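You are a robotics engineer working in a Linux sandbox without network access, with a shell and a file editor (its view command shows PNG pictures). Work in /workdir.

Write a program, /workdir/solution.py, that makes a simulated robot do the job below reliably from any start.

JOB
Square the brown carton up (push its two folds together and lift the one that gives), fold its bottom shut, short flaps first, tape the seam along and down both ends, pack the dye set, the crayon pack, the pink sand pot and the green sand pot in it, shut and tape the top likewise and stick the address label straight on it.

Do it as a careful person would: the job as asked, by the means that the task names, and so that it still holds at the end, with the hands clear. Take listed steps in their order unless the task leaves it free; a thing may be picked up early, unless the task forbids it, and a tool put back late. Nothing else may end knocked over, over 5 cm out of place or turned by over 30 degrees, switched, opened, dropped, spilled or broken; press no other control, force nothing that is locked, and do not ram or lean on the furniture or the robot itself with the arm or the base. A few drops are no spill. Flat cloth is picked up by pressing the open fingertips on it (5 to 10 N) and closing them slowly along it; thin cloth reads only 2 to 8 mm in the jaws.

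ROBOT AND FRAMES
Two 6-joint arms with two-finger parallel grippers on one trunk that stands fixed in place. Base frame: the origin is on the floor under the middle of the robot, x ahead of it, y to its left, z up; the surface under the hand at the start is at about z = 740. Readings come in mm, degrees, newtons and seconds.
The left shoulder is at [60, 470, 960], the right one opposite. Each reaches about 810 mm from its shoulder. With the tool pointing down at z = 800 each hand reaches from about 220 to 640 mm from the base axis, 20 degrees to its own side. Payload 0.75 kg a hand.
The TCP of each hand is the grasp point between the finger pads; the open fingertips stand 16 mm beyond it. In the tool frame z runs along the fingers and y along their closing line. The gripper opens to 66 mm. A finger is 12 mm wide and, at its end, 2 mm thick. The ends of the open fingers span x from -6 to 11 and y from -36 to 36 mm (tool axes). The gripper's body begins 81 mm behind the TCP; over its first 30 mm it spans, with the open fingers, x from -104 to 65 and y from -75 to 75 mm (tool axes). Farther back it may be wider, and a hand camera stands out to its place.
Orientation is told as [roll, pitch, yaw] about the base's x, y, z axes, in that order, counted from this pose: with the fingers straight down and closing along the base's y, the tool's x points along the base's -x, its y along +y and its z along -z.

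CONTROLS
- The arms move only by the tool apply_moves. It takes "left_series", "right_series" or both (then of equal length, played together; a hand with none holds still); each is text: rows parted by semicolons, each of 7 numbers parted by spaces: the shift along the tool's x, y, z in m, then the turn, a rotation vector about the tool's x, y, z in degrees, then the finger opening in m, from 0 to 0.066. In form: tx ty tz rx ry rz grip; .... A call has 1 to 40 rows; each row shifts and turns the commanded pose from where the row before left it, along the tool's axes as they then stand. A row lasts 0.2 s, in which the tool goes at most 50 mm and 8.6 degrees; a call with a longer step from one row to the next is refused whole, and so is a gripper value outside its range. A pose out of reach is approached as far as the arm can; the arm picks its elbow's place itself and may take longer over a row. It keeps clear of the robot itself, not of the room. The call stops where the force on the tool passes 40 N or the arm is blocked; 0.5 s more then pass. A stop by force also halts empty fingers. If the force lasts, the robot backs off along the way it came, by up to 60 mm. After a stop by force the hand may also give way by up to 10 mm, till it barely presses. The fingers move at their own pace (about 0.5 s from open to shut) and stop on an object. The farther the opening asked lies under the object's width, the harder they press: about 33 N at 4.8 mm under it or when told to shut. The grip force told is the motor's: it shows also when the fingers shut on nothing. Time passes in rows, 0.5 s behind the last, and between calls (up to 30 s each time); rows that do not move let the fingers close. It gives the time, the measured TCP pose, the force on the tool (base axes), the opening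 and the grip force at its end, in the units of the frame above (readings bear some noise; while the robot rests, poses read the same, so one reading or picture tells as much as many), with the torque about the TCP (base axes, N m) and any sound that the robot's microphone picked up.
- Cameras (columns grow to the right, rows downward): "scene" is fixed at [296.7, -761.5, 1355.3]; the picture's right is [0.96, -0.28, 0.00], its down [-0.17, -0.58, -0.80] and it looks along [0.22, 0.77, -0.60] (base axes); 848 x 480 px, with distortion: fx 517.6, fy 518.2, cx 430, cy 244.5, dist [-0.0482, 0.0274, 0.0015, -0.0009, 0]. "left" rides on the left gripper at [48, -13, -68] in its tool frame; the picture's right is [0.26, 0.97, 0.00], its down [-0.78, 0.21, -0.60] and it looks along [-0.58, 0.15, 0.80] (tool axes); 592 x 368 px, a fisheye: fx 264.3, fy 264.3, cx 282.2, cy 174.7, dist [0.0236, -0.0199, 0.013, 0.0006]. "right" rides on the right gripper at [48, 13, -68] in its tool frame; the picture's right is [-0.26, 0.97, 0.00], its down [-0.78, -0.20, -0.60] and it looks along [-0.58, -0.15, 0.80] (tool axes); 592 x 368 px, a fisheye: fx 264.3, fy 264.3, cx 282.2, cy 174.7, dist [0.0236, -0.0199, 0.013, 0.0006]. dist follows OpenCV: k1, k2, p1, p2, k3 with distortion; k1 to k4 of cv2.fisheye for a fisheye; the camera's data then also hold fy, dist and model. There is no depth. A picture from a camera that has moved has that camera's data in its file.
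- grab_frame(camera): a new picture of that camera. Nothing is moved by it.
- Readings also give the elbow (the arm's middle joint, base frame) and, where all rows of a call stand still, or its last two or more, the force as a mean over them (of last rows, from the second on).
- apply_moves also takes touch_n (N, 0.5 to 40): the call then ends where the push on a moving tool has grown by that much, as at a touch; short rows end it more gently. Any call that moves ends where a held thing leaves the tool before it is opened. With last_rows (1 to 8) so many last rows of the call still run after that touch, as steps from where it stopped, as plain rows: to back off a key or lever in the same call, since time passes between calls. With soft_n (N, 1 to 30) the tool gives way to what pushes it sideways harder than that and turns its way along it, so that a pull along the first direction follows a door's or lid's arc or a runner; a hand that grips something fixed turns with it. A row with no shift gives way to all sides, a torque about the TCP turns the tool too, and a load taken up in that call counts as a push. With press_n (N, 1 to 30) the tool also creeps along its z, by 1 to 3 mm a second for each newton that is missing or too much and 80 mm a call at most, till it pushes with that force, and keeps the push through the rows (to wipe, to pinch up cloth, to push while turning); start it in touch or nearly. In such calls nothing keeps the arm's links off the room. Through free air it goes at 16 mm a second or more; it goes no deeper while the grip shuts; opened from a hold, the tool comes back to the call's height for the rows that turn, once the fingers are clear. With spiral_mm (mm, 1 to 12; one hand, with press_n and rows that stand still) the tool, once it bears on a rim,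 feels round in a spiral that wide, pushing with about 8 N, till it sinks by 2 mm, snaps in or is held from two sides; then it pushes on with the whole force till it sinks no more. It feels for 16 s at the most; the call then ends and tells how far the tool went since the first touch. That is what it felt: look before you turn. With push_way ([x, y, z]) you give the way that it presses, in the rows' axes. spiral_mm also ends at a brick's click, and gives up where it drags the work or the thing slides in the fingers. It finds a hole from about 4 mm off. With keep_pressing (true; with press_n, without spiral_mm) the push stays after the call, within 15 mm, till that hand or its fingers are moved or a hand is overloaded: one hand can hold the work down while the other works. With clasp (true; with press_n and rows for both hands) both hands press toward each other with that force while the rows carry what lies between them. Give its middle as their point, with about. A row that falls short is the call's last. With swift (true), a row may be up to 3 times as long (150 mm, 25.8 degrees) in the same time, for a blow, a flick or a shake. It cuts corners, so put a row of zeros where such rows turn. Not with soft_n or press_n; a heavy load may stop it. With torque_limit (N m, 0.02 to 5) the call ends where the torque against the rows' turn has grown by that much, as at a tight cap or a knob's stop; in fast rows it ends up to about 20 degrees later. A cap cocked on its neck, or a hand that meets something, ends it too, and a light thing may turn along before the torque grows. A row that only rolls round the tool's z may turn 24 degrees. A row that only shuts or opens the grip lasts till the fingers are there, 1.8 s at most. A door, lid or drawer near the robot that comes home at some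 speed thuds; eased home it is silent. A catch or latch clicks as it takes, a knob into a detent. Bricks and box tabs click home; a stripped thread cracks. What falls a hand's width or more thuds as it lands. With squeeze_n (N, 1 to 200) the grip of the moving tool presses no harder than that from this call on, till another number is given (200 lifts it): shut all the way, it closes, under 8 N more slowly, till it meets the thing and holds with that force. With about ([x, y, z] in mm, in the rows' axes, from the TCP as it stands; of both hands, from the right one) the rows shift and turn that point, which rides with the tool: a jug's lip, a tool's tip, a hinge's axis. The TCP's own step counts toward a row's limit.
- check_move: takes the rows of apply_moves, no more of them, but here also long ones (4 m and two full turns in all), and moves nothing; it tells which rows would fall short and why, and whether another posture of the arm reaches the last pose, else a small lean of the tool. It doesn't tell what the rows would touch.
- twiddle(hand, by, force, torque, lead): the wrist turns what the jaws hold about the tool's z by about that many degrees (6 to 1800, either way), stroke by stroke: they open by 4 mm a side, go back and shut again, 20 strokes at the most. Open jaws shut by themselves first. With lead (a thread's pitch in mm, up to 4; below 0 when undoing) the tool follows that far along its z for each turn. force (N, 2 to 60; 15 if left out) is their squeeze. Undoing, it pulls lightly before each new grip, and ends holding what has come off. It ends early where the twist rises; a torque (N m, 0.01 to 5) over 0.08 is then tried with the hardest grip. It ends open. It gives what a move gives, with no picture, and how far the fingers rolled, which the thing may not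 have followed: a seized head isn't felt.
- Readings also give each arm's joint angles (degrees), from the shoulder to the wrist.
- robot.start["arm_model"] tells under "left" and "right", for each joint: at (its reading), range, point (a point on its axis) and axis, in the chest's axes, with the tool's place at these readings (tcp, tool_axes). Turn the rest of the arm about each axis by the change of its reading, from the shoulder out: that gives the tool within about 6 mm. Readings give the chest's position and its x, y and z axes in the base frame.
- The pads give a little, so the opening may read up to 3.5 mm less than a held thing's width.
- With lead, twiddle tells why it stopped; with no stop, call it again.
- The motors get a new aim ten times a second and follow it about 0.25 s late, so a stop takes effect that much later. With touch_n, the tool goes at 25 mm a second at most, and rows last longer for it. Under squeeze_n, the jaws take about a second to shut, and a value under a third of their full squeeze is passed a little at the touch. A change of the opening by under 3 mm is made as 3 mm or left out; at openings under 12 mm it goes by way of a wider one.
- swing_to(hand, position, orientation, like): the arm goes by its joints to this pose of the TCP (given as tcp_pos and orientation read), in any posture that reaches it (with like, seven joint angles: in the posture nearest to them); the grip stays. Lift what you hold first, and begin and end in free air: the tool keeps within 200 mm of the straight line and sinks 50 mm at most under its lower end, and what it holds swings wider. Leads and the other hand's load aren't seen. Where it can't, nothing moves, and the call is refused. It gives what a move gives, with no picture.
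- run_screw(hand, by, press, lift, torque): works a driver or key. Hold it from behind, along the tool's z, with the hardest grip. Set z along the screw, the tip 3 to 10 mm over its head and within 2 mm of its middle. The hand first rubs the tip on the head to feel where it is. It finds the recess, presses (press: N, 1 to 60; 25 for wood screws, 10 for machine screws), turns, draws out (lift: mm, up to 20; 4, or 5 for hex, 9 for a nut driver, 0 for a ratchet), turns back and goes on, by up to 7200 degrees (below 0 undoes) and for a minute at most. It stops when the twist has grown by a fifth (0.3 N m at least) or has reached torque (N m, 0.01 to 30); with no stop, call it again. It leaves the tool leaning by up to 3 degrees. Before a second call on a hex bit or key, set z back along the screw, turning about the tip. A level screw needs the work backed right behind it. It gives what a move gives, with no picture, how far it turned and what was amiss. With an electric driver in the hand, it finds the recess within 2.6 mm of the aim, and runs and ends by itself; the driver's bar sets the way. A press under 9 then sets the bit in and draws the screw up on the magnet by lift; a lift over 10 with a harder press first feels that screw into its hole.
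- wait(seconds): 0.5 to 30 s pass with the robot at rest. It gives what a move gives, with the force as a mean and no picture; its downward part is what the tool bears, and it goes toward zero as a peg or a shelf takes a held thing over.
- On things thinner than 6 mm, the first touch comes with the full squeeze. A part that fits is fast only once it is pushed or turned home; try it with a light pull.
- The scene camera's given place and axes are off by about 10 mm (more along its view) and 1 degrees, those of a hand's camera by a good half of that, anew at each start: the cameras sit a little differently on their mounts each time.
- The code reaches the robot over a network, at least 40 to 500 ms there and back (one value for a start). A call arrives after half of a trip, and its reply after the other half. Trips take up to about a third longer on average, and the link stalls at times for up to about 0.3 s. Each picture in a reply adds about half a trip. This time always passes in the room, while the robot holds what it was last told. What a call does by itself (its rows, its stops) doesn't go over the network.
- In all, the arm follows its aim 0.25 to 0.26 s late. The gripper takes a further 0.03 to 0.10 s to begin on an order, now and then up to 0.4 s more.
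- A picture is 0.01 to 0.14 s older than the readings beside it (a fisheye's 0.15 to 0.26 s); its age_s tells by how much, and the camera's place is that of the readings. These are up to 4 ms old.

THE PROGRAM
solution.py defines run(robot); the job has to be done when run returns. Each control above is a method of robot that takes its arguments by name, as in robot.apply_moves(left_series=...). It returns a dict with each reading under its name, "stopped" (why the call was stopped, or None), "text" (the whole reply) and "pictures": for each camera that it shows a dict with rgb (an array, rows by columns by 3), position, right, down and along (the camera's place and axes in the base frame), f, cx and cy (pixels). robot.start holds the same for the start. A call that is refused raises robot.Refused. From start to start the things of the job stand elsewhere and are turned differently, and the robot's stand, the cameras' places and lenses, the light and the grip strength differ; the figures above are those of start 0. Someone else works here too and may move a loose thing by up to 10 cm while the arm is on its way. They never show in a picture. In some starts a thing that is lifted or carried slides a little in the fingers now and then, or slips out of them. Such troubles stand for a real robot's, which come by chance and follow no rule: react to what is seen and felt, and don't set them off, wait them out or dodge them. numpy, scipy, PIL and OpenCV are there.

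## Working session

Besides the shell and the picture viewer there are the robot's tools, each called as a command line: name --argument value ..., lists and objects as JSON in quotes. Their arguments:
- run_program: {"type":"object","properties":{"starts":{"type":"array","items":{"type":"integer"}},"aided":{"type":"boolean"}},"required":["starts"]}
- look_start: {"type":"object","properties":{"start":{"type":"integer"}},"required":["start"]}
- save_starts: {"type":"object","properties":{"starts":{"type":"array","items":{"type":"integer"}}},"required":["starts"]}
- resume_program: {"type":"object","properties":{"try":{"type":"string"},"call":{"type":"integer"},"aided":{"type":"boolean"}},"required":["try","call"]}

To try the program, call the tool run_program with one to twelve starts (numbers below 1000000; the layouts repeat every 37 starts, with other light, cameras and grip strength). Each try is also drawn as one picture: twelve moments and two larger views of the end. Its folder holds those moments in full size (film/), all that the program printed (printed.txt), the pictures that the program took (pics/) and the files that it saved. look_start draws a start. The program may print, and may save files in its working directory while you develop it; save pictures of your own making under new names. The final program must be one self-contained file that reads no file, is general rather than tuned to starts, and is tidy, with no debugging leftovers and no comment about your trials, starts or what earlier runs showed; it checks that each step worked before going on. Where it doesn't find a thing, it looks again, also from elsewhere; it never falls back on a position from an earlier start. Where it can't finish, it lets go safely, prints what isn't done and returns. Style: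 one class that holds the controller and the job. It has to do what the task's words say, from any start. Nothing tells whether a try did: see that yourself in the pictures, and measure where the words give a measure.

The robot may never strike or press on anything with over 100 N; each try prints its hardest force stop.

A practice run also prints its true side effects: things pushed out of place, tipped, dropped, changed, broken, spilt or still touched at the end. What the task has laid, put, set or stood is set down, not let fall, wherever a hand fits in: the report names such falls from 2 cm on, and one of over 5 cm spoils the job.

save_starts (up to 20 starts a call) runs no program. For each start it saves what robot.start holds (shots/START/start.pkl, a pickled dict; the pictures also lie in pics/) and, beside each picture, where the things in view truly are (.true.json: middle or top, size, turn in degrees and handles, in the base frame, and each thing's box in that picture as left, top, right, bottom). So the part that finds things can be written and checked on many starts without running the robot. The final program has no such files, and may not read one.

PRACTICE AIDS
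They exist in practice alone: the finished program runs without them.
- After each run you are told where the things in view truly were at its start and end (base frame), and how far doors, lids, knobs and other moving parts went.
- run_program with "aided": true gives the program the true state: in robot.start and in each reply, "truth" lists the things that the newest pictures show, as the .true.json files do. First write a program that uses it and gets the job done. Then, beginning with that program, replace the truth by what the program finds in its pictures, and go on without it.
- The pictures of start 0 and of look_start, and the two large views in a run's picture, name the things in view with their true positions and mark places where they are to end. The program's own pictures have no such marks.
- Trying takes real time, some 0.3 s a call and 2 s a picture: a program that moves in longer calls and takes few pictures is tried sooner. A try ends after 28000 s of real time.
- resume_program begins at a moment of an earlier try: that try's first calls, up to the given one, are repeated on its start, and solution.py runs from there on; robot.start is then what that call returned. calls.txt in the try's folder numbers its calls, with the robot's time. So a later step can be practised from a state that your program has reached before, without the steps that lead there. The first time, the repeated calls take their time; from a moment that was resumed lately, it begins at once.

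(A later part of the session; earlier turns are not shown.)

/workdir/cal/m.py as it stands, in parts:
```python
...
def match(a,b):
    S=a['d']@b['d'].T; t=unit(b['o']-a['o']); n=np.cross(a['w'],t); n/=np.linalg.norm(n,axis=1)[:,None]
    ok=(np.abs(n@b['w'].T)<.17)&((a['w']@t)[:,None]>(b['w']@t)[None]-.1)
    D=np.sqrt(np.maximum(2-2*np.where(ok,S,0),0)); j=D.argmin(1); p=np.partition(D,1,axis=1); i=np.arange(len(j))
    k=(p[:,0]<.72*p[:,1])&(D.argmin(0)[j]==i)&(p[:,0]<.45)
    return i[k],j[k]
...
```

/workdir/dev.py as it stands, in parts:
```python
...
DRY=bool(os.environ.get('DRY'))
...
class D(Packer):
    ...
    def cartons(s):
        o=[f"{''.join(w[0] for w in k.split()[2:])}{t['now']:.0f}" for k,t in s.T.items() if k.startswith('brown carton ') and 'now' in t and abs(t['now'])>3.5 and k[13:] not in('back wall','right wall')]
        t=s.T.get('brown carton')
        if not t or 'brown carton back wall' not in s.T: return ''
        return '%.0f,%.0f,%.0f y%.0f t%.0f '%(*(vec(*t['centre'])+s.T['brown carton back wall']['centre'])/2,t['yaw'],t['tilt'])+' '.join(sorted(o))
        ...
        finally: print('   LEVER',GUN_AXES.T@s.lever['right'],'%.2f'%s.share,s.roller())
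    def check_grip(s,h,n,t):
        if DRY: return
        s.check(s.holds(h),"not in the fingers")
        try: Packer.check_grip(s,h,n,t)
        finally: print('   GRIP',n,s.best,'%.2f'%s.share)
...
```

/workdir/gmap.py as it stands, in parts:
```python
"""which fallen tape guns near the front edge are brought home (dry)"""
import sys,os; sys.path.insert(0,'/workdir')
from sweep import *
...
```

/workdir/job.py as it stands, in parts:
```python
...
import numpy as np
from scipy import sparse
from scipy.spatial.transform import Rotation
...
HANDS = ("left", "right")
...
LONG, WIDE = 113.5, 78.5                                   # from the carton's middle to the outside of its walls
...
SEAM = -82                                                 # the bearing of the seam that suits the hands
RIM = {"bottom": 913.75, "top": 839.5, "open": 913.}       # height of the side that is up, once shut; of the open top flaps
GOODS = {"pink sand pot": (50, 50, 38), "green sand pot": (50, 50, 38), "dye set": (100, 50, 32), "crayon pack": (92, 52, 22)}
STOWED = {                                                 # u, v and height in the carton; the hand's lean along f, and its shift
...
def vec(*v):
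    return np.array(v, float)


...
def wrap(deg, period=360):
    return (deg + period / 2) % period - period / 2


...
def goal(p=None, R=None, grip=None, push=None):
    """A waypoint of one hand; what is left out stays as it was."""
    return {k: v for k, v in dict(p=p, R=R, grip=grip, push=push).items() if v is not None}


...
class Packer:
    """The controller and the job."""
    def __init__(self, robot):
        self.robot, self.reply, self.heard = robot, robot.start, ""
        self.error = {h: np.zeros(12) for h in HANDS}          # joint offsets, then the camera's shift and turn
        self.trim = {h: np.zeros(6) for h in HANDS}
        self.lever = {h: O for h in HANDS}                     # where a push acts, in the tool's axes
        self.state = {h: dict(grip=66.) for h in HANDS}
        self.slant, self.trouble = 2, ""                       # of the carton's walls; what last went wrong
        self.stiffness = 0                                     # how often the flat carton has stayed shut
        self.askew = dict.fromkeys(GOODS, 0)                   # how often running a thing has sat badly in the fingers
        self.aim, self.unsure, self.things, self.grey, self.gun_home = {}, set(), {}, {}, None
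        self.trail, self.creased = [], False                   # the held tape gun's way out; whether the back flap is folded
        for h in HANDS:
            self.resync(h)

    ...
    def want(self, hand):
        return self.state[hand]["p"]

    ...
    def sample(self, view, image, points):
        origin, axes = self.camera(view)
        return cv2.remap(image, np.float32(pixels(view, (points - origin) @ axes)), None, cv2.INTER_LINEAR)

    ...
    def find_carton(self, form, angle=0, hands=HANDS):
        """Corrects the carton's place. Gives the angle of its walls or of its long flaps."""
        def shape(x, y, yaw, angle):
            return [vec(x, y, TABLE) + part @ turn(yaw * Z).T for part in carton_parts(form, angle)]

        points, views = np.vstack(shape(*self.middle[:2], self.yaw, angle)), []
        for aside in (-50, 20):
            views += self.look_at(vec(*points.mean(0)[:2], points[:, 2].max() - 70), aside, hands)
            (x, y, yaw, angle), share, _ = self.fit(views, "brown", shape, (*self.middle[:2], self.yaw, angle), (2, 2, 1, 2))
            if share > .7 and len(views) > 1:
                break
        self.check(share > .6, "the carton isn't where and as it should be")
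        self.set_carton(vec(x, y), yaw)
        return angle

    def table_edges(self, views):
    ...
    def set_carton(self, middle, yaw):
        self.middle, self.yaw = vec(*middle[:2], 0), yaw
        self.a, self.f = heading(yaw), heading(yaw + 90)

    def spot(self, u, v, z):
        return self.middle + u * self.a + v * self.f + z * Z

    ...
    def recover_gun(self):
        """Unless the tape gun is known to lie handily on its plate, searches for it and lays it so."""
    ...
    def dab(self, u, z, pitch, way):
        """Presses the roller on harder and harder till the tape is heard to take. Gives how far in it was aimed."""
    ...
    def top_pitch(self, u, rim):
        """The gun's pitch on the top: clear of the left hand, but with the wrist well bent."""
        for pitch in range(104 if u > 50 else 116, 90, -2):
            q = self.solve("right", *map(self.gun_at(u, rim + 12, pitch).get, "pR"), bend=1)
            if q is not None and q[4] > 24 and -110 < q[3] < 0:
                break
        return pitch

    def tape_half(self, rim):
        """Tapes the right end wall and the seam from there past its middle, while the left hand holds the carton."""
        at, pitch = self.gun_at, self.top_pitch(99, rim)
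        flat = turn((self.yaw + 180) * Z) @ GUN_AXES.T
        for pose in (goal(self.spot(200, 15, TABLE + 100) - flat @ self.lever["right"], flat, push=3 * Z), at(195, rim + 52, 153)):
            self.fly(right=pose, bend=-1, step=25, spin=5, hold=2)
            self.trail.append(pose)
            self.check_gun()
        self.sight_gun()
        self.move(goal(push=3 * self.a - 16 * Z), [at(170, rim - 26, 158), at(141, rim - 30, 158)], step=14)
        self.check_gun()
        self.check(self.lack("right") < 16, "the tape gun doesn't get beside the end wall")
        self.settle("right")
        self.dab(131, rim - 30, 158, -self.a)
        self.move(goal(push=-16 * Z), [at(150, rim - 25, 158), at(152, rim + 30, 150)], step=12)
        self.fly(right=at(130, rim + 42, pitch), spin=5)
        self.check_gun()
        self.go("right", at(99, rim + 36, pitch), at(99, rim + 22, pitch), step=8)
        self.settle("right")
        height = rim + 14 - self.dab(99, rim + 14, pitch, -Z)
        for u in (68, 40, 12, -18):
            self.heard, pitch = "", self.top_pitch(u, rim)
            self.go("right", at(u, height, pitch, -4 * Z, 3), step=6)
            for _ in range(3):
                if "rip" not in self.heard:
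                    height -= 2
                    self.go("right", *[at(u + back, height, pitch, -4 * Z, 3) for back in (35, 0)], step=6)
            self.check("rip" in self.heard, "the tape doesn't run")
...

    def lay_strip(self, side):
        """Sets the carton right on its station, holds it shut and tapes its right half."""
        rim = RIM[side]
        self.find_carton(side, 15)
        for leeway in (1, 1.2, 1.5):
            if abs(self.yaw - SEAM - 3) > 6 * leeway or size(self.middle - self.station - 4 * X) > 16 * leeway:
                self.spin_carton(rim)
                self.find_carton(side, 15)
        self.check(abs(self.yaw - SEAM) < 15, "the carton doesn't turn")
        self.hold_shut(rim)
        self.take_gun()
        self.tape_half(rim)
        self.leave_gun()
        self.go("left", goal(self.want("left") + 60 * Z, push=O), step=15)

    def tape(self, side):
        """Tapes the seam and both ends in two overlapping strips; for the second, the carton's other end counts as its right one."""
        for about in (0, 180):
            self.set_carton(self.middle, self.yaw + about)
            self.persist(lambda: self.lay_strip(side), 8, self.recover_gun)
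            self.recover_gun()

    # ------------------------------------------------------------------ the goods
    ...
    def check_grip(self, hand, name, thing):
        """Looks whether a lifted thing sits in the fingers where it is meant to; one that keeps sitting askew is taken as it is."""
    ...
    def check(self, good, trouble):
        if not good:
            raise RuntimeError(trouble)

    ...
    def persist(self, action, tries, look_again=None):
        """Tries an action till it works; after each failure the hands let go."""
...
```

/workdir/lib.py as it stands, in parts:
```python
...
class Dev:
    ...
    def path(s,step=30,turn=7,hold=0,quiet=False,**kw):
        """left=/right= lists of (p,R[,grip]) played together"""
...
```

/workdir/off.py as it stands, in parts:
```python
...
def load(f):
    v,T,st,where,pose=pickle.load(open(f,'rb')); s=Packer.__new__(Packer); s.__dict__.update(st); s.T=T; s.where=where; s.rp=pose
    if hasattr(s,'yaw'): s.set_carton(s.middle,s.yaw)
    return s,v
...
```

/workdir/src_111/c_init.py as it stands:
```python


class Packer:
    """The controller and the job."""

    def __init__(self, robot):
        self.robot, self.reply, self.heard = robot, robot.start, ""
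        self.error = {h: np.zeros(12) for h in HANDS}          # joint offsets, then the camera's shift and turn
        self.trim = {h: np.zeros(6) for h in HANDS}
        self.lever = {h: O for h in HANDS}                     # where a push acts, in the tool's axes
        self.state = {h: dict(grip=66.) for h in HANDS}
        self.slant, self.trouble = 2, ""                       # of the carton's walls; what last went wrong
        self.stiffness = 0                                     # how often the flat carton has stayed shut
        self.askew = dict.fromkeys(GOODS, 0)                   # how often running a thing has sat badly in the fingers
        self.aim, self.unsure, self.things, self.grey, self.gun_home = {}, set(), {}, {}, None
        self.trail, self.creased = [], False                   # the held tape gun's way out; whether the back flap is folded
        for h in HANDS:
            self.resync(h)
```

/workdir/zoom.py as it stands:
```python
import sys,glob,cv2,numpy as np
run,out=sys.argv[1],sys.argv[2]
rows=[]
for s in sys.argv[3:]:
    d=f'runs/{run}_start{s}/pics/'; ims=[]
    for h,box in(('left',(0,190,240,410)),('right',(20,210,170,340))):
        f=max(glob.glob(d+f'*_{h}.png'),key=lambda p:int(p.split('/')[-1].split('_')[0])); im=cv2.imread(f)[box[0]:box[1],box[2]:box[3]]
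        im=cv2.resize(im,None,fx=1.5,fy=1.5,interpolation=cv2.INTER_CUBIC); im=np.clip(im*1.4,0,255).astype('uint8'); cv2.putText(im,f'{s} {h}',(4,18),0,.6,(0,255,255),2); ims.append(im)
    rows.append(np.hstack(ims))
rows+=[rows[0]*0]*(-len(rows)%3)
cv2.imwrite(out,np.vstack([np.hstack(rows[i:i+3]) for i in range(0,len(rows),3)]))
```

```bash
cd /workdir && cat > zp.py <<'E'
"""rectified end wall + top after a given call of an aided run"""
import sys,glob,pickle,cv2,numpy as np
sys.path.insert(0,'/workdir')
from job import *
import job
def unroll(P,views,rim):
    # image: s along the tape path (wall bottom -> top -> other wall), v across
    out=[]
    for view in views:
        k=1 if view['hand']=='right' else -1
        v=np.arange(-45,45.1,.5); z=np.arange(-75,0,.5); u=np.arange(LONG,-10,-.5)
        pts=np.array([[P.spot(k*LONG,vv,rim+zz) for vv in v] for zz in z]+[[P.spot(k*uu,vv,rim) for vv in v] for uu in u])
        out.append(P.sample(view,view['rgb'],pts))
    return out
I=[]
for a in sys.argv[1:]:
    run,n,side=a.split(':'); n=int(n)
    F=sorted(glob.glob(f'runs/{run}/*_*t.pkl'),key=lambda f:int(f.split('/')[-1].split('_')[0]))
    F=[f for f in F if int(f.split('/')[-1].split('_')[0])>n][:2]
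    D=[pickle.load(open(f,'rb')) for f in F]
    P=Packer.__new__(Packer); P.__dict__.update(D[0][2]); T=D[-1][1]
    c=(vec(*T['brown carton']['centre'])+T['brown carton back wall']['centre'])/2; yaw=SEAM+wrap(T['brown carton']['yaw']-SEAM,180)
    P.set_carton(vec(*c[:2]),yaw)
    im=unroll(P,[d[0] for d in D],RIM[side])[1][::-1,:,::-1].copy(); im=np.clip(im*1.4,0,255).astype('uint8')
    cv2.putText(im,a[:16],(2,14),0,.45,(255,255,255),1); I.append(im)
I+=[I[0]*0]*(-len(I)%8); cv2.imwrite('v/u.png',np.vstack([np.hstack(I[i:i+8]) for i in range(0,len(I),8)]))
E
export OMP_NUM_THREADS=1; python3 zp.py 092_start269:455:top 092_start272:466:top 089_start74:473:top 089_start85:543:top 087_start28:463:top 087_start18:332:bottom 087_start21:298:bottom 086_start17:279:bottom   087_start23:455:top 087_start23:283:bottom 092_start262:230:bottom 092_start268:287:bottom 092_start283:525:top 089_start89:461:top 086_start1:552:top 089_start32:271:bottom  092_start260:233:bottom 089_start57:209:bottom 087_start18:506:top 087_start18:560:top 089_start74:272:bottom 087_start25:317:bottom 085_start12:400:bottom 085_start15:466:bottom; grep -h "snap" runs/092_start269/log.txt runs/092_start272/log.txt | cut -c1-160; grep -h "snap" runs/08[5-9]*/log.txt runs/09*/log.txt | awk '{print $2}' | sort | uniq -c; grep -n "def spot" -A4 src/g_carton.py;  grep -n "def set_carton" -A6 src/g_carton.py; grep -n "def hold_shut" -A16 src/g_carton.py
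```

```text
[235|464] tape_half:1181 r 419,-426,1033 e 2,-1,1 g22 F6  roller 205,3,64 RO 183,-31,20 snap
[290|593] tape_half:1181 r 443,-420,1028 e -1,-1,-5 g22 F7  roller 204,-3,63 RO 181,-33,13 snap
[448|934] dab:1136 r 382,-205,1020 e 0,0,1 g22 F5  roller 92,3,11 RO 183,-31,23 snap, rip
[455|948] tape_half:1181 r 403,-414,962 e 0,-1,-1 g22 F9  roller 200,3,73 RO 184,-34,21 snap
[509|1077] tape_half:1181 r 444,-423,956 e 2,1,-1 g22 F6  roller 202,6,65 RO 181,-34,19 snap
[205|424] tape_half:1181 r 436,-417,1031 e 1,-1,-1 g22 F7  roller 207,-1,68 RO 181,-35,14 snap | 365,-39,864 y-81 t90 bbf90 fbf90 lbf92 lw87 rbf94
[258|559] tape_half:1181 r 474,-419,1028 e 0,1,-4 g22 F6  roller 203,-3,61 RO 184,-33,16 snap
[459|989] dab:1136 r 403,-209,1031 e 1,-1,7 g22 F4  roller 86,7,11 RO 194,-27,24 snap, rip
[466|1004] tape_half:1181 r 418,-421,969 e -1,0,-1 g22 F5  roller 189,-5,72 RO 193,-32,29 snap
[520|1138] tape_half:1181 r 471,-419,952 e 1,0,-4 g22 F6  roller 202,6,63 RO 182,-36,18 snap
      3 dab:1118
      5 dab:1121
      2 dab:1123
      2 dab:1136
      5 put_gun:1069
      1 put_gun:1081
      1 put_gun:1083
      1 tape_half:1149
     21 tape_half:1150
     27 tape_half:1162
     46 tape_half:1166
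     40 tape_half:1168
     48 tape_half:1181
8:    def spot(self, u, v, z):
9-        return self.middle + u * self.a + v * self.f + z * Z
10-
11-    def away(self, hand):
12-        return self.a if hand == "left" else -self.a
4:    def set_carton(self, middle, yaw):
5-        self.middle, self.yaw = vec(*middle[:2], 0), yaw
6-        self.a, self.f = heading(yaw), heading(yaw + 90)
7-
8-    def spot(self, u, v, z):
9-        return self.middle + u * self.a + v * self.f + z * Z
10-
211:    def hold_shut(self, rim):
212-        """Presses both long flaps down with the left hand's open fingers, one on each side of the seam."""
213-        p = self.spot(-80, 0, rim)
214-        self.fly(goal(p + 68 * Z, lean(self.a, 24), 66), over=rim + 60)
215-        self.settle("left")
216-        self.go("left", goal(p + 2 * Z, push=-8 * Z), goal(push=-16 * Z), step=10)
217-        self.check(abs(self.pose("left")[0][2] - rim) < 12, "the long flaps aren't down")
218-
219-    def fold_shorts(self, rim):
220-        self.pinch("left", -70, 1, rim, 45)
221-        if self.opening("right") < 8:
222-            self.unpinch("right")
223-        self.fold_short("right", rim)
224-        self.pinch("right", 62, 1, rim, 38)
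225-        self.unpinch("left")
226-        self.fold_short("left", rim)
227-        self.unpinch("right")
```

View /workdir/v/u.png

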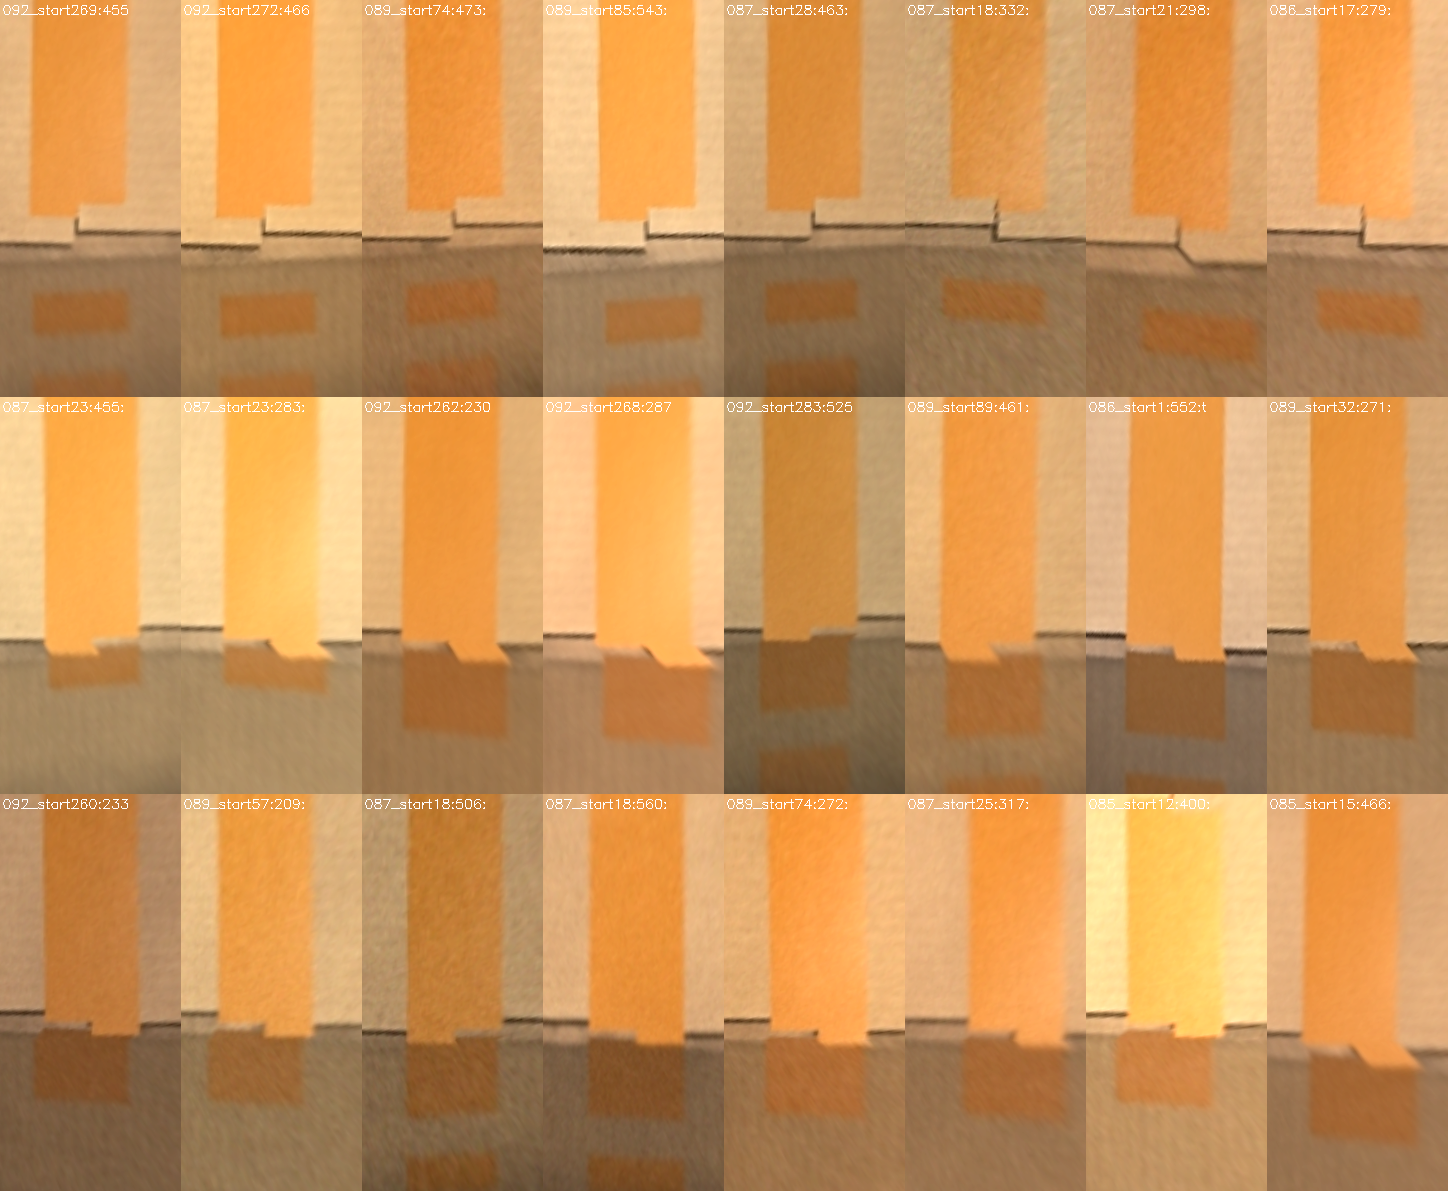

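```bash
cd /workdir && nproc && cat > tv.py <<'E'
"""offline: the picture after each strip of the aided runs, with the carton found as the program finds it"""
import sys,glob,pickle,re,cv2,numpy as np
sys.path.insert(0,'/workdir')
from job import *
from multiprocessing import Pool
def cases():
    for f in sorted(glob.glob('runs/08[5-9]*/log.txt')+glob.glob('runs/09*/log.txt')+glob.glob('runs/1*/log.txt')):
        run=f.split('/')[1]; L=open(f).read().split('\n'); cur=None; side='bottom'
        for l in L:
            if l.startswith('STEP 7'): side='top'
            if 'LEVER' in l: cur=[]
            m=re.match(r'\[(\d+)\|\d+\] (tape_half|dab):\d+.* roller (-?\d+),(-?\d+),(-?\d+) RO \S+ ?(\w*)',l)
            if m and cur is not None and m[6]:
                cur.append((m[2],int(m[1]),int(m[3]),int(m[5]),m[6]))
                if m[2]=='tape_half' and m[6]=='snap' and len(cur)>4: yield run,int(m[1]),side,cur[0][3],cur[1][2],any(c[4]=='snap' for c in cur[:-1]); cur=None
def one(c):
    run,n,side=c[:3]; num=lambda f:int(f.split('/')[-1].split('_')[0])
    F=[f for f in sorted(glob.glob(f'runs/{run}/*_*t.pkl'),key=num) if num(f)>n]
    for a,b in zip(F,F[1:]):
        if 'left' in a and 'right' in b and num(b)==num(a)+1:
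            D=[pickle.load(open(f,'rb')) for f in (a,b)]
            if D[0][3].startswith('look_at'): break
    else: return None
    P=Packer.__new__(Packer); P.__dict__.update(D[0][2]); P.set_carton(P.middle,SEAM+wrap(P.yaw-SEAM,180)); V=[d[0] for d in D]
    P.look_at=lambda *a:list(V)
    try: P.find_carton(side,15)
    except RuntimeError: return None
    return c,P.__dict__|{'look_at':0},V
if __name__=='__main__':
    R=[r for r in Pool(4).map(one,list(cases())) if r]; pickle.dump(R,open('strips.pkl','wb')); print(len(R))
E
export OMP_NUM_THREADS=1; time python3 tv.py
```

```text
2
182
real	0m9.468s
user	0m16.340s
sys	0m1.396s
```

```bash
cd /workdir && cat > tw.py <<'E'
import sys,pickle,cv2,numpy as np
sys.path.insert(0,'/workdir')
from job import *
R=pickle.load(open('strips.pkl','rb')); I=[]; PR=[]
for c,d,V in R:
    P=Packer.__new__(Packer); P.__dict__.update(d); rim=RIM[c[2]]; view=V[1]
    s=np.arange(-115,61.); v=np.arange(-50,51.)
    pts=np.array([[P.spot(LONG+min(t,0),x,rim-max(t,0)) for x in v] for t in s])
    im=P.sample(view,np.float32(view['rgb']),pts); I.append(im)
    tint=np.log((im[...,0]+1)/(im[...,2]+1))
    prof=np.median(tint[:,abs(v)<12],axis=1)-np.median(tint[:,abs(v)>34],axis=1); PR.append(prof)
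PR=np.array(PR); pickle.dump(PR,open('prof.pkl','wb'))
print('top',np.percentile(np.median(PR[:,10:85],axis=1),[0,1,5,50,100]).round(2),'min top',np.percentile(PR[:,10:85].min(1),[0,1,5,50]).round(2))
print('wall',np.percentile(np.median(PR[:,115+26:115+36],axis=1),[0,1,2,5,50,100]).round(2))
print('bare',np.percentile(np.median(PR[:,115+50:115+54],axis=1),[0,50,95,99,100]).round(2))
T=[]
for k,(im,p) in enumerate(zip(I,PR)):
    t=np.clip(im[:,:,::-1]*1.3,0,255).astype('uint8'); t=cv2.resize(t,None,fx=.6,fy=1); cv2.putText(t,str(k),(1,11),0,.4,(255,255,255),1); t[115,:4]=255; t[115+30,:4]=(0,255,0); T.append(t)
T+=[T[0]*0]*(-len(T)%26); cv2.imwrite('v/u.png',np.vstack([np.hstack(T[i:i+26]) for i in range(0,len(T),26)]))
print([(k,c[0],c[3],c[4]) for k,(c,_,_) in enumerate(R) if c[5] or c[3]>-22])
E
export OMP_NUM_THREADS=1; python3 tw.py
```

```text
top [0.42 0.44 0.5  0.65 0.77] min top [0.34 0.37 0.39 0.55]
wall [0.   0.   0.14 0.27 0.46 0.62]
bare [-0.02  0.    0.06  0.24  0.45]
[(7, '085_start15', -21, 111), (23, '086_start1', -21, 96), (29, '086_start17', -31, 92), (39, '086_start8', -30, 127), (40, '086_start8', -31, 92), (41, '086_start8', -32, 92), (58, '087_start18', -27, 88), (70, '087_start21', -39, 92), (74, '087_start23', -20, 94), (75, '087_start23', -17, 98), (76, '087_start23', -27, 83), (90, '087_start28', -31, 91), (91, '087_start28', -27, 83), (119, '089_start74', -29, 89), (127, '089_start85', -27, 87), (167, '092_start269', -29, 92), (171, '092_start272', -33, 86)]
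```

View /workdir/v/u.png

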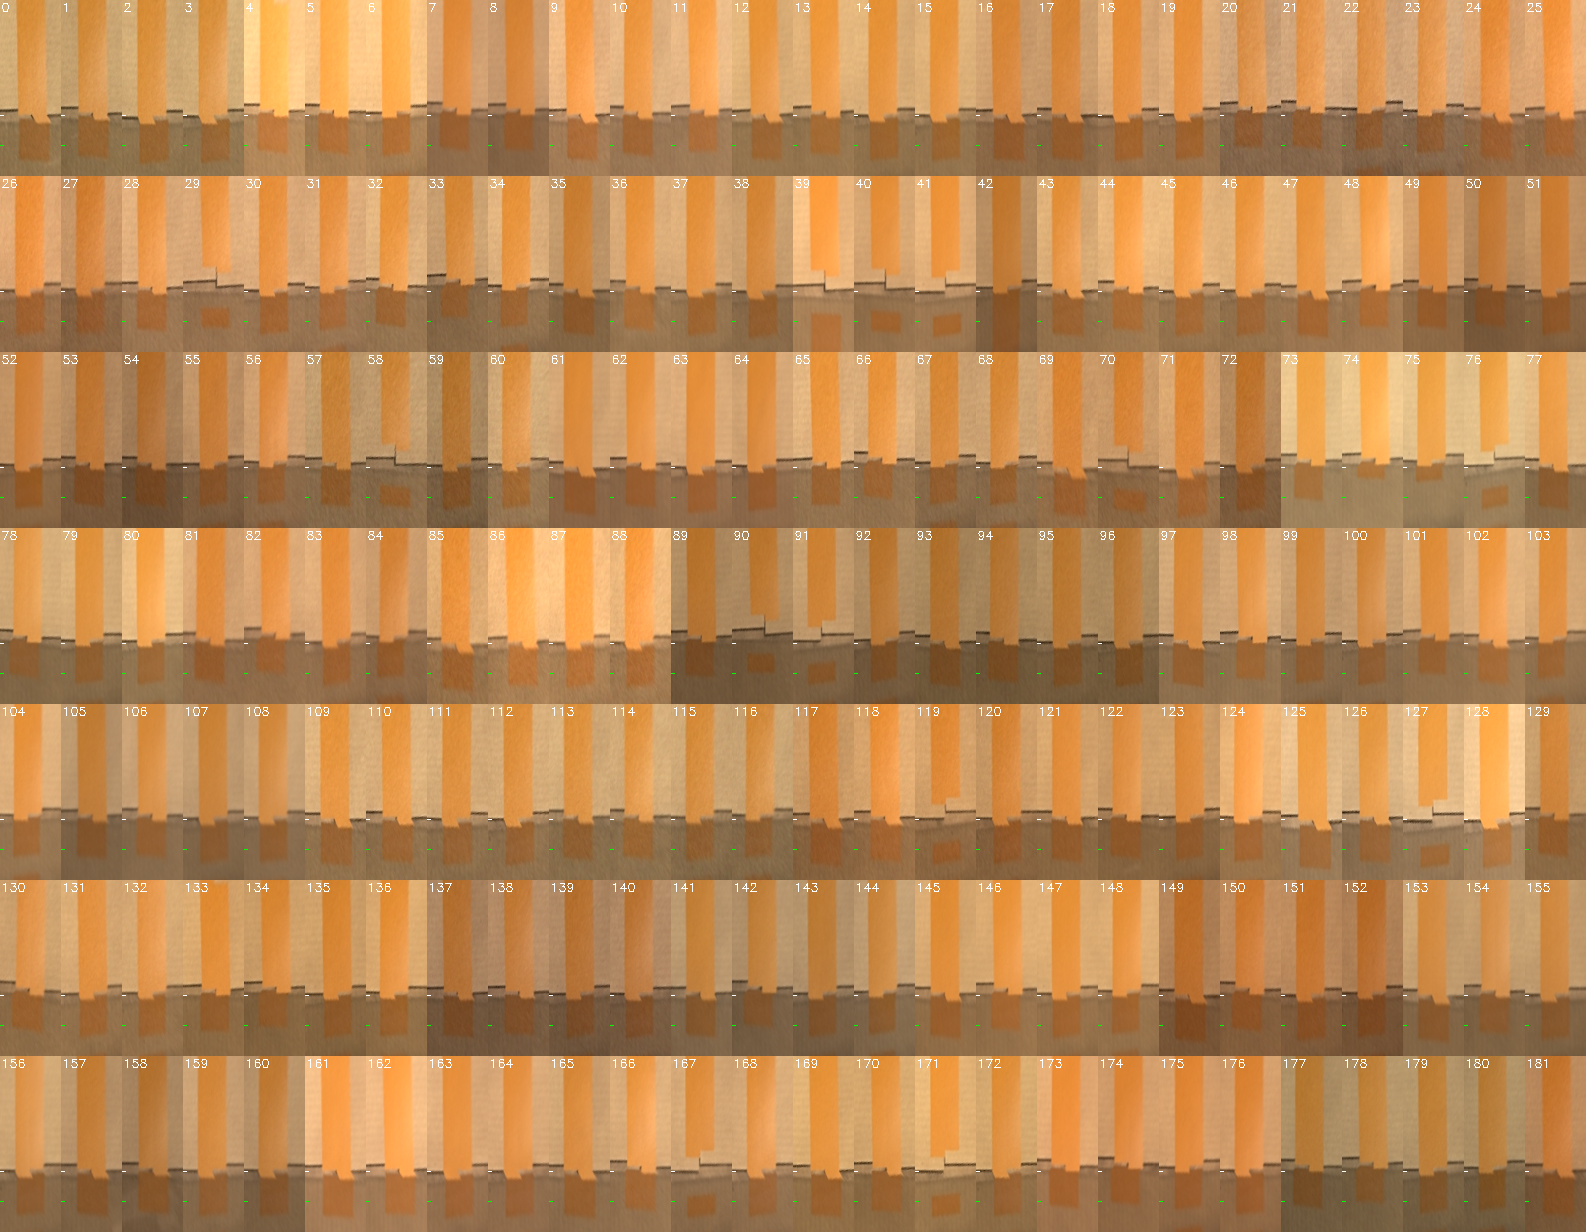

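```bash
cd /workdir && cp -r src src_111b && python3 - <<'E'
import re
def sub(f,a,b):
    s=open(f).read(); assert s.count(a)==1,(f,a,s.count(a)); open(f,'w').write(s.replace(a,b))
H='src/h_tape.py'
sub(H,'''        at, pitch = self.gun_at, self.top_pitch(99, rim)
''','''        at, (edge, drop) = self.gun_at, self.landings
        pitch = self.top_pitch(edge, rim)
''')
sub(H,"[at(170, rim - 26, 158), at(141, rim - 30, 158)]","[at(170, rim - drop + 4, 158), at(141, rim - drop, 158)]")
sub(H,"self.dab(131, rim - 30, 158, -self.a)","self.dab(131, rim - drop, 158, -self.a)")
sub(H,"at(99, rim + 36, pitch), at(99, rim + 22, pitch)","at(edge, rim + 36, pitch), at(edge, rim + 22, pitch)")
sub(H,"self.dab(99, rim + 14, pitch, -Z)","self.dab(edge, rim + 14, pitch, -Z)")
sub(H,'''    def lay_strip(self, side):
''','''    def tape_reach(self, view, rim):
        """How far down the right end wall a picture shows the tape running unbroken from the seam's middle; below 0 if it ends on top."""
        way, across = np.arange(10 - LONG, 60), np.arange(-50, 51)
        places = vec(*[self.spot(LONG + min(s, 0), across[:, None], rim - max(s, 0)) for s in way])
        red, _, blue = cv2.split(self.sample(view, np.float32(view["rgb"]) + 1, places))
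        tint = np.log(red / blue)
        contrast = np.median(tint[:, abs(across) < 12], axis=1) - np.median(tint[:, abs(across) > 34], axis=1)
        return min(way[ndimage.median_filter(contrast, 25, mode="nearest") < .13], default=way[-1])

    def check_strip(self, side):
        """Looks at a strip. If it is broken at the edge or too short, the roller's landings are shifted for the next one."""
        self.find_carton(side, 15)
        reach = self.tape_reach(self.sights[-1], RIM[side])
        if reach < 25:
            self.landings = np.minimum(self.landings + ((0, 4) if reach > 5 else (4, -1)), LANDINGS + 8)
        self.check(reach >= 25, "the tape doesn't run unbroken along the seam and down the end")

    def lay_strip(self, side):
''')
sub(H,'''goal(self.want("left") + 60 * Z, push=O), step=15)

''','''goal(self.want("left") + 60 * Z, push=O), step=15)
        self.recover_gun()
        self.check_strip(side)

''')
sub(H,'''            self.persist(lambda: self.lay_strip(side), 8, self.recover_gun)
            self.recover_gun()
''','''            self.landings = LANDINGS
            self.persist(lambda: self.lay_strip(side), 8, self.recover_gun)
''')
sub('src/a_head.py',"from scipy import sparse","from scipy import ndimage, sparse")
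sub('src/a_head.py','''GOODS = {"pink''','''LANDINGS = np.array([103., 32])                            # of the tape gun's roller: on top from the middle, on the end from the rim
GOODS = {"pink''')
sub('src/c_init.py','''        for h in HANDS:
            self.resync''','''        self.sights, self.landings = [], LANDINGS              # the pictures in which the carton was last found; where the roller lands
        for h in HANDS:
            self.resync''')
sub('src/f_find.py','''        self.set_carton(vec(x, y), yaw)
        return angle''','''        self.set_carton(vec(x, y), yaw)
        self.sights = views
        return angle''')
E
bash build.sh; awk 'length>140' job.py; sed -n 47,58p src/h_tape.py; cat > tx.py <<'E'
import sys,pickle,cv2,numpy as np
sys.path.insert(0,'/workdir')
from job import *
R=pickle.load(open('strips.pkl','rb')); G=[];B=[]
for k,(c,d,V) in enumerate(R):
    P=Packer.__new__(Packer); P.__dict__.update(d); r=P.tape_reach(V[1],RIM[c[2]])
    (B if c[5] or c[3]>-21 else G).append((r,k))
print('good',len(G),sorted(G)[:12],sorted(G)[-5:]); print('bad',sorted(B))
E
export OMP_NUM_THREADS=1; python3 tx.py; cat build.sh; ls *.py; sed -n 1,40p plan.py | cut -c1-220
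```

```text
    def recover_gun(self):
        """Unless the tape gun is known to lie handily on its plate, searches for it and lays it so."""
        for _ in range(9):
            gun = self.things.get("tape gun") or self.search("right", "tape gun")
            home = self.gun_home or gun
            if gun["lie"] == FLAT and size(gun["p"] - home["p"]) < 150 and abs(wrap(gun["yaw"] - home["yaw"])) < 42:
                return
            del self.things["tape gun"]
            if not self.attempt(lambda: self.slide_gun(gun)):
                self.let_go()
        raise RuntimeError("the tape gun can't be picked up again")

good 167 [(np.float64(27.5), 33), (np.float64(31.5), 82), (np.float64(31.5), 101), (np.float64(32.5), 66), (np.float64(32.5), 134), (np.float64(32.5), 142), (np.float64(32.5), 178), (np.float64(33.5), 20), (np.float64(33.5), 73), (np.float64(33.5), 174), (np.float64(34.5), 21), (np.float64(34.5), 22)] [(np.float64(48.5), 128), (np.float64(49.5), 69), (np.float64(49.5), 125), (np.float64(50.5), 71), (np.float64(59.5), 42)]
bad [(np.float64(-27.5), 90), (np.float64(-21.5), 29), (np.float64(-21.5), 91), (np.float64(-20.5), 40), (np.float64(-19.5), 39), (np.float64(-19.5), 167), (np.float64(-15.5), 58), (np.float64(-15.5), 76), (np.float64(-15.5), 171), (np.float64(-13.5), 70), (np.float64(-13.5), 119), (np.float64(-13.5), 127), (np.float64(-12.5), 41), (np.float64(12.5), 74), (np.float64(14.5), 75)]
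#!/bin/bash
cat /workdir/src/*.py > /workdir/job.py
crop.py
ctl.py
dev.py
devsol.py
drags.py
drags2.py
drags3.py
drags4.py
dry.py
e1.py
ed.py
endm.py
final_091.py
final_091_plus_order.py
final_102.py
final_106.py
final_108.py
final_111.py
g418.py
g418b.py
gmap.py
gmap2.py
gun1.py
guntest.py
inside.py
job.py
lay.py
lib.py
lies.py
m2.py
mklay.py
mm.py
mo.py
mont.py
off.py
ortho.py
ov.py
plan.py
pm.py
sc.py
solution.py
steps.py
sweep.py
t.py
t10.py
t11.py
t12.py
t2.py
t3.py
t374.py
t4.py
t418.py
t5.py
t6.py
t7.py
t8.py
t9.py
tl.py
tv.py
tw.py
tx.py
vis.py
why.py
xsq.py
zoom.py
zp.py
"""plan.py last starts...: dry run of the job on stored layouts, with a drawing"""
import sys,os; sys.path.insert(0,'/workdir')
from sweep import *
import copy
def one(i):
    s=D(Mock(str(i))); s.W=set(); o=io.StringIO(); s.take_stock(); T0=copy.deepcopy({**s.things,'f':s.flat}); t=time.time()
    with contextlib.redirect_stdout(o):
        s.check=lambda g,t:g or ('room' in t or 'no hand' in t) and 1/0 if 0 else (None if g or not('room' in t or 'no hand' in t) else Packer.check(s,g,'   '+t[6:]))
        tr(s,s.make_room); T1=copy.deepcopy(s.things)
        tr(s,lambda:s.go_on(2,int(sys.argv[1])))
    im=np.full((230,560,3),255,np.uint8); px=lambda P:np.int32(np.c_[(560-P[:,1])/2.4,(720-P[:,0])/2.4])
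    def dr(b,c,t=1): cv2.polylines(im,[cv2.convexHull(px(corners(b)))],True,c,t)
    for b in getattr(s,'zones',[]): dr(b,(200,200,200))
    for b in T0.values(): dr(b,(255,0,0))
    for b in T1.values(): dr(b,(0,0,255))
    dr(s.place,(0,160,0)); cv2.polylines(im,[px(vec((720,s.edges[1]),s.edges,(s.edges[0],-780)))],False,0); cv2.putText(im,str(i),(5,15),0,.5,0)
    W=sorted(w for w in s.W if not w.startswith(('HANDS NEAR 10','HANDS NEAR 0@fold_long')))
    return f'{i} '+' '.join(l for l in o.getvalue().split('\n') if l.startswith(('STA','PLA')))+f" parks {o.getvalue().count('PARKED')} {time.time()-t:.0f}s "+'; '.join(W).replace('HANDS NEAR','HN'),im
if __name__=='__main__':
    R=Pool(2).map(one,[int(a) for a in sys.argv[2:]])
    for o,_ in R: print(o)
    I=[r[1] for r in R]; I+=[I[0]*0]*(-len(I)%3); cv2.imwrite('/workdir/v/a.png',np.vstack([np.hstack(I[k:k+3]) for k in range(0,len(I),3)]))
```

```bash
cd /workdir && python3 - <<'E'
def sub(f,a,b):
    s=open(f).read(); assert s.count(a)==1,(f,a,s.count(a)); open(f,'w').write(s.replace(a,b))
H='src/h_tape.py'
sub(H,'''        if reach < 25:
            self.landings = np.minimum(self.landings + ((0, 4) if reach > 5 else (4, -1)), LANDINGS + 8)
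        self.check(reach >= 25, "the tape doesn't run unbroken along the seam and down the end")
''','''        if reach < 23:
            self.landings = np.clip(self.landings + ((0, 4) if reach > 8 else (4, -2)), LANDINGS - 4, LANDINGS + 8)
            raise RuntimeError("the tape is too short on the end" if reach > 8 else "the tape has a gap")
''')
sub(H,"np.arange(10 - LONG, 60)","np.arange(-LONG, 60)")
s=open('dev.py').read()
if 'def tape_reach' not in s:
    open('dev.py','w').write(s.replace("    def check_grip(s,h,n,t):","    def tape_reach(s,v,rim):\n        if DRY: return 40\n        r=Packer.tape_reach(s,v,rim); print('   REACH',r); return r\n    def check_grip(s,h,n,t):"))
E
bash build.sh; awk 'length>140' job.py; cat > tx.py <<'E'
import sys,pickle,cv2,numpy as np,collections
sys.path.insert(0,'/workdir')
from job import *
R=pickle.load(open('strips.pkl','rb')); C=collections.Counter(); G=[]
for k,(c,d,V) in enumerate(R):
    P=Packer.__new__(Packer); P.__dict__.update(d); P.look_at=lambda *a:list(V); P.landings=LANDINGS
    try: P.check_strip(c[2]); o='ok'; G.append(P.tape_reach(P.sights[-1],RIM[c[2]]))
    except RuntimeError as t: o=str(t)+str(P.landings)
    C['gap' if c[5] else 'short' if c[3]>-21 else 'good',o]+=1
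print(C,sorted(map(float,G))[:8],LANDINGS)
E
export OMP_NUM_THREADS=1; python3 tx.py; grep -n "def lift_carton" -A8 src/*.py | cut -c1-170; diff -r src_111b src; ls lay | tr '\n' ' '; time DRY=1 JIT=1 python3 plan.py 9 4 15 21 30 9 12 | cut -c1-330
```

```text
Counter({('good', 'ok'): 167, ('gap', 'the tape has a gap[107.  30.]'): 13, ('short', 'the tape has a gap[107.  30.]'): 1, ('short', 'the tape is too short on the end[103.  36.]'): 1}) [29.5, 29.5, 32.5, 32.5, 32.5, 32.5, 32.5, 33.5] [103.  32.]
src/i_pack.py:10:    def lift_carton(self):
src/i_pack.py-11-        both = self.clasp
src/i_pack.py-12-        self.find_carton("bottom")
src/i_pack.py-13-        self.fly(*both(45, 900, 35, 0), over=960)
src/i_pack.py-14-        self.move(*both(15, CLASPED, 12, 0), step=15)
src/i_pack.py-15-        self.settle(*HANDS, tolerance=2.5)
src/i_pack.py-16-        self.move(*zip(both(2, CLASPED, 12, 0, 2), both(2, CLASPED, 12, 0, 9)), step=5, hold=1)
src/i_pack.py-17-        self.move(*both(2, CLASPED + 30, 8, 0, 9), step=10, spin=3)
src/i_pack.py-18-        self.set_carton(self.middle, SEAM)
diff -r src_111b/a_head.py src/a_head.py
10c10
< from scipy import sparse
---
> from scipy import ndimage, sparse
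31a32
> LANDINGS = np.array([103., 32])                            # of the tape gun's roller: on top from the middle, on the end from the rim
diff -r src_111b/c_init.py src/c_init.py
16a17
>         self.sights, self.landings = [], LANDINGS              # the pictures in which the carton was last found; where the roller lands
diff -r src_111b/f_find.py src/f_find.py
146a147
>         self.sights = views
diff -r src_111b/h_tape.py src/h_tape.py
155c155,156
<         at, pitch = self.gun_at, self.top_pitch(99, rim)
---
>         at, (edge, drop) = self.gun_at, self.landings
>         pitch = self.top_pitch(edge, rim)
162c163
<         self.move(goal(push=3 * self.a - 16 * Z), [at(170, rim - 26, 158), at(141, rim - 30, 158)], step=14)
---
>         self.move(goal(push=3 * self.a - 16 * Z), [at(170, rim - drop + 4, 158), at(141, rim - drop, 158)], step=14)
166c167
<         self.dab(131, rim - 30, 158, -self.a)
---
>         self.dab(131, rim - drop, 158, -self.a)
170c171
<         self.go("right", at(99, rim + 36, pitch), at(99, rim + 22, pitch), step=8)
---
>         self.go("right", at(edge, rim + 36, pitch), at(edge, rim + 22, pitch), step=8)
172c173
<         height = rim + 14 - self.dab(99, rim + 14, pitch, -Z)
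---
>         height = rim + 14 - self.dab(edge, rim + 14, pitch, -Z)
213a215,231
>     def tape_reach(self, view, rim):
>         """How far down the right end wall a picture shows the tape running unbroken from the seam's middle; below 0 if it ends on top."""
>         way, across = np.arange(-LONG, 60), np.arange(-50, 51)
>         places = vec(*[self.spot(LONG + min(s, 0), across[:, None], rim - max(s, 0)) for s in way])
>         red, _, blue = cv2.split(self.sample(view, np.float32(view["rgb"]) + 1, places))
>         tint = np.log(red / blue)
>         contrast = np.median(tint[:, abs(across) < 12], axis=1) - np.median(tint[:, abs(across) > 34], axis=1)
>         return min(way[ndimage.median_filter(contrast, 25, mode="nearest") < .13], default=way[-1])
> 
>     def check_strip(self, side):
>         """Looks at a strip. If it is broken at the edge or too short, the roller's landings are shifted for the next one."""
>         self.find_carton(side, 15)
>         reach = self.tape_reach(self.sights[-1], RIM[side])
>         if reach < 23:
>             self.landings = np.clip(self.landings + ((0, 4) if reach > 8 else (4, -2)), LANDINGS - 4, LANDINGS + 8)
>             raise RuntimeError("the tape is too short on the end" if reach > 8 else "the tape has a gap")
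> 
227a246,247
>         self.recover_gun()
>         self.check_strip(side)
232a253
>             self.landings = LANDINGS
234d254
<             self.recover_gun()
0.pkl 1.pkl 10.pkl 11.pkl 12.pkl 13.pkl 14.pkl 15.pkl 16.pkl 17.pkl 18.pkl 19.pkl 2.pkl 20.pkl 21.pkl 22.pkl 23.pkl 24.pkl 25.pkl 26.pkl 27.pkl 28.pkl 29.pkl 3.pkl 30.pkl 31.pkl 32.pkl 33.pkl 34.pkl 35.pkl 36.pkl 4.pkl 5.pkl 6.pkl 7.pkl 8.pkl 9.pkl 4 PLACE [ 488. -203.   13.] -> [ 380. -180.  -83.] STATION [350. -50.   0.] 50 -50 parks 3 27s GUN LOW 0@dab; GUN LOW 0@tape_half; GUN LOW 10@tape_half; GUN LOW 15@tape_half; GUN LOW 20@put_gun; GUN LOW 20@tape_half; GUN LOW 5@tape_half; HN 0@sweep; left DECK@spin_carton; right DECK@stand_up
15 PLACE [ 457.  -108.5  -90. ] -> [440. -40. -90.] STATION [380. -10.   0.] 30 -30 parks 4 32s GUN LOW 0@dab; GUN LOW 0@tape_half; GUN LOW 10@tape_half; GUN LOW 15@put_gun; GUN LOW 20@put_gun; GUN LOW 20@tape_half; GUN LOW 5@tape_half; HN 0@sweep; right SINGULAR@put_gun; right SINGULAR@take_gun
21 PLACE [ 524. -296.  -85.] -> [ 440. -180.  -90.] STATION [380. -10.   0.] 30 -30 parks 4 26s GUN LOW 0@dab; GUN LOW 0@tape_half; GUN LOW 10@tape_half; GUN LOW 15@put_gun; GUN LOW 20@put_gun; GUN LOW 20@tape_half; GUN LOW 5@tape_half; HN 0@sweep
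30 PLACE [ 477.5 -311.   -84.5] -> [ 420. -180.  -90.] STATION [380. -10.   0.] 30 -30 parks 3 24s GUN LOW 0@dab; GUN LOW 0@tape_half; GUN LOW 10@tape_half; GUN LOW 15@put_gun; GUN LOW 15@tape_half; GUN LOW 20@put_gun; GUN LOW 20@tape_half; GUN LOW 5@tape_half; HN 0@sweep
9 PLACE [ 438. -141.  -93.] -> [440. -80. -90.] STATION [380. -10.   0.] 30 -30 parks 3 24s GUN LOW 0@dab; GUN LOW 0@tape_half; GUN LOW 10@tape_half; GUN LOW 15@put_gun; GUN LOW 15@tape_half; GUN LOW 20@put_gun; GUN LOW 20@tape_half; GUN LOW 5@tape_half; HN 0@sweep; left DECK@lift_carton
12 PLACE [ 391.  -266.   -83.5] -> [ 420. -180.  -83.] STATION [380. -40.   0.] 60 -60 parks 5 25s GUN LOW 0@dab; GUN LOW 0@tape_half; GUN LOW 10@tape_half; GUN LOW 15@put_gun; GUN LOW 20@put_gun; GUN LOW 20@tape_half; GUN LOW 5@tape_half; HN 0@sweep
real	1m21.811s
user	2m36.618s
sys	0m0.202s
```

```bash
cd /workdir && python3 - <<'E'
H='src/h_tape.py'; s=open(H).read()
a=s.index('    def tape_reach'); b=s.index('    def lay_strip')
s=s[:a]+'''    def taped(self, view, rim, way):
        """Where a picture shows tape on a way along the seam and down the right end wall, which is counted from their edge."""
        across = np.arange(-50, 51)
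        places = vec(*[self.spot(LONG + min(s, 0), across[:, None], rim - max(s, 0)) for s in way])
        red, _, blue = cv2.split(self.sample(view, np.float32(view["rgb"]) + 1, places))
        tint = np.log(red / blue)
        contrast = np.median(tint[:, abs(across) < 12], axis=1) - np.median(tint[:, abs(across) > 34], axis=1)
        return ndimage.median_filter(contrast, 25, mode="nearest") > .13

    def check_strip(self, side):
        """Looks whether the tape runs unbroken from the seam's middle down the end. If not, shifts the roller's landings."""
        self.find_carton(side, 15)
        way = np.arange(-LONG, 45)
        taped = self.taped(self.sights[-1], RIM[side], way)
        if not taped[way < 23].all():
            broken = taped[way > 28].any()
            self.landings = np.clip(self.landings + ((4, -1) if broken else (0, 4)), LANDINGS - 4, LANDINGS + 8)
            raise RuntimeError("the tape has a gap" if broken else "the tape is too short on the end")

'''+s[b:]
open(H,'w').write(s)
f='src/a_head.py'; s=open(f).read(); open(f,'w').write(s.replace('np.array([103., 32])','np.array([103., 31])'))
s=open('dev.py').read(); a=s.index('    def tape_reach'); b=s.index('    def check_grip')
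open('dev.py','w').write(s[:a]+"    def taped(s,v,rim,way): return way<99 if DRY else Packer.taped(s,v,rim,way)\n"+s[b:])
E
bash build.sh; awk 'length>140' job.py; cat > tx.py <<'E'
import sys,pickle,cv2,numpy as np,collections
sys.path.insert(0,'/workdir')
from job import *
R=pickle.load(open('strips.pkl','rb')); C=collections.Counter()
for k,(c,d,V) in enumerate(R):
    P=Packer.__new__(Packer); P.__dict__.update(d); P.look_at=lambda *a:list(V); P.landings=LANDINGS
    try: P.check_strip(c[2]); o='ok'
    except RuntimeError as t: o=str(t)+str(P.landings)
    C['gap' if c[5] else 'short' if c[3]>-21 else 'good',o]+=1
print(C,LANDINGS)
E
export OMP_NUM_THREADS=1; python3 tx.py; DRY=1 JIT=1 python3 plan.py 9 15 9 | cut -c1-330; python3 -m pyflakes job.py 2>&1 | head; cp job.py solution.py; cp -r src src_112
```

```text
Counter({('good', 'ok'): 167, ('gap', 'the tape has a gap[107.  30.]'): 13, ('short', 'the tape is too short on the end[103.  35.]'): 2}) [103.  31.]
15 PLACE [ 457.  -108.5  -90. ] -> [440. -40. -90.] STATION [380. -10.   0.] 30 -30 parks 4 27s GUN LOW 0@dab; GUN LOW 0@tape_half; GUN LOW 10@tape_half; GUN LOW 15@put_gun; GUN LOW 20@put_gun; GUN LOW 20@tape_half; GUN LOW 5@tape_half; HN 0@sweep; right SINGULAR@put_gun; right SINGULAR@take_gun
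9 PLACE [ 438. -141.  -93.] -> [440. -80. -90.] STATION [380. -10.   0.] 30 -30 parks 3 25s GUN LOW 0@dab; GUN LOW 0@tape_half; GUN LOW 10@tape_half; GUN LOW 15@put_gun; GUN LOW 20@put_gun; GUN LOW 20@tape_half; GUN LOW 5@tape_half; HN 0@sweep; left DECK@lift_carton
python3.13: No module named pyflakes
```

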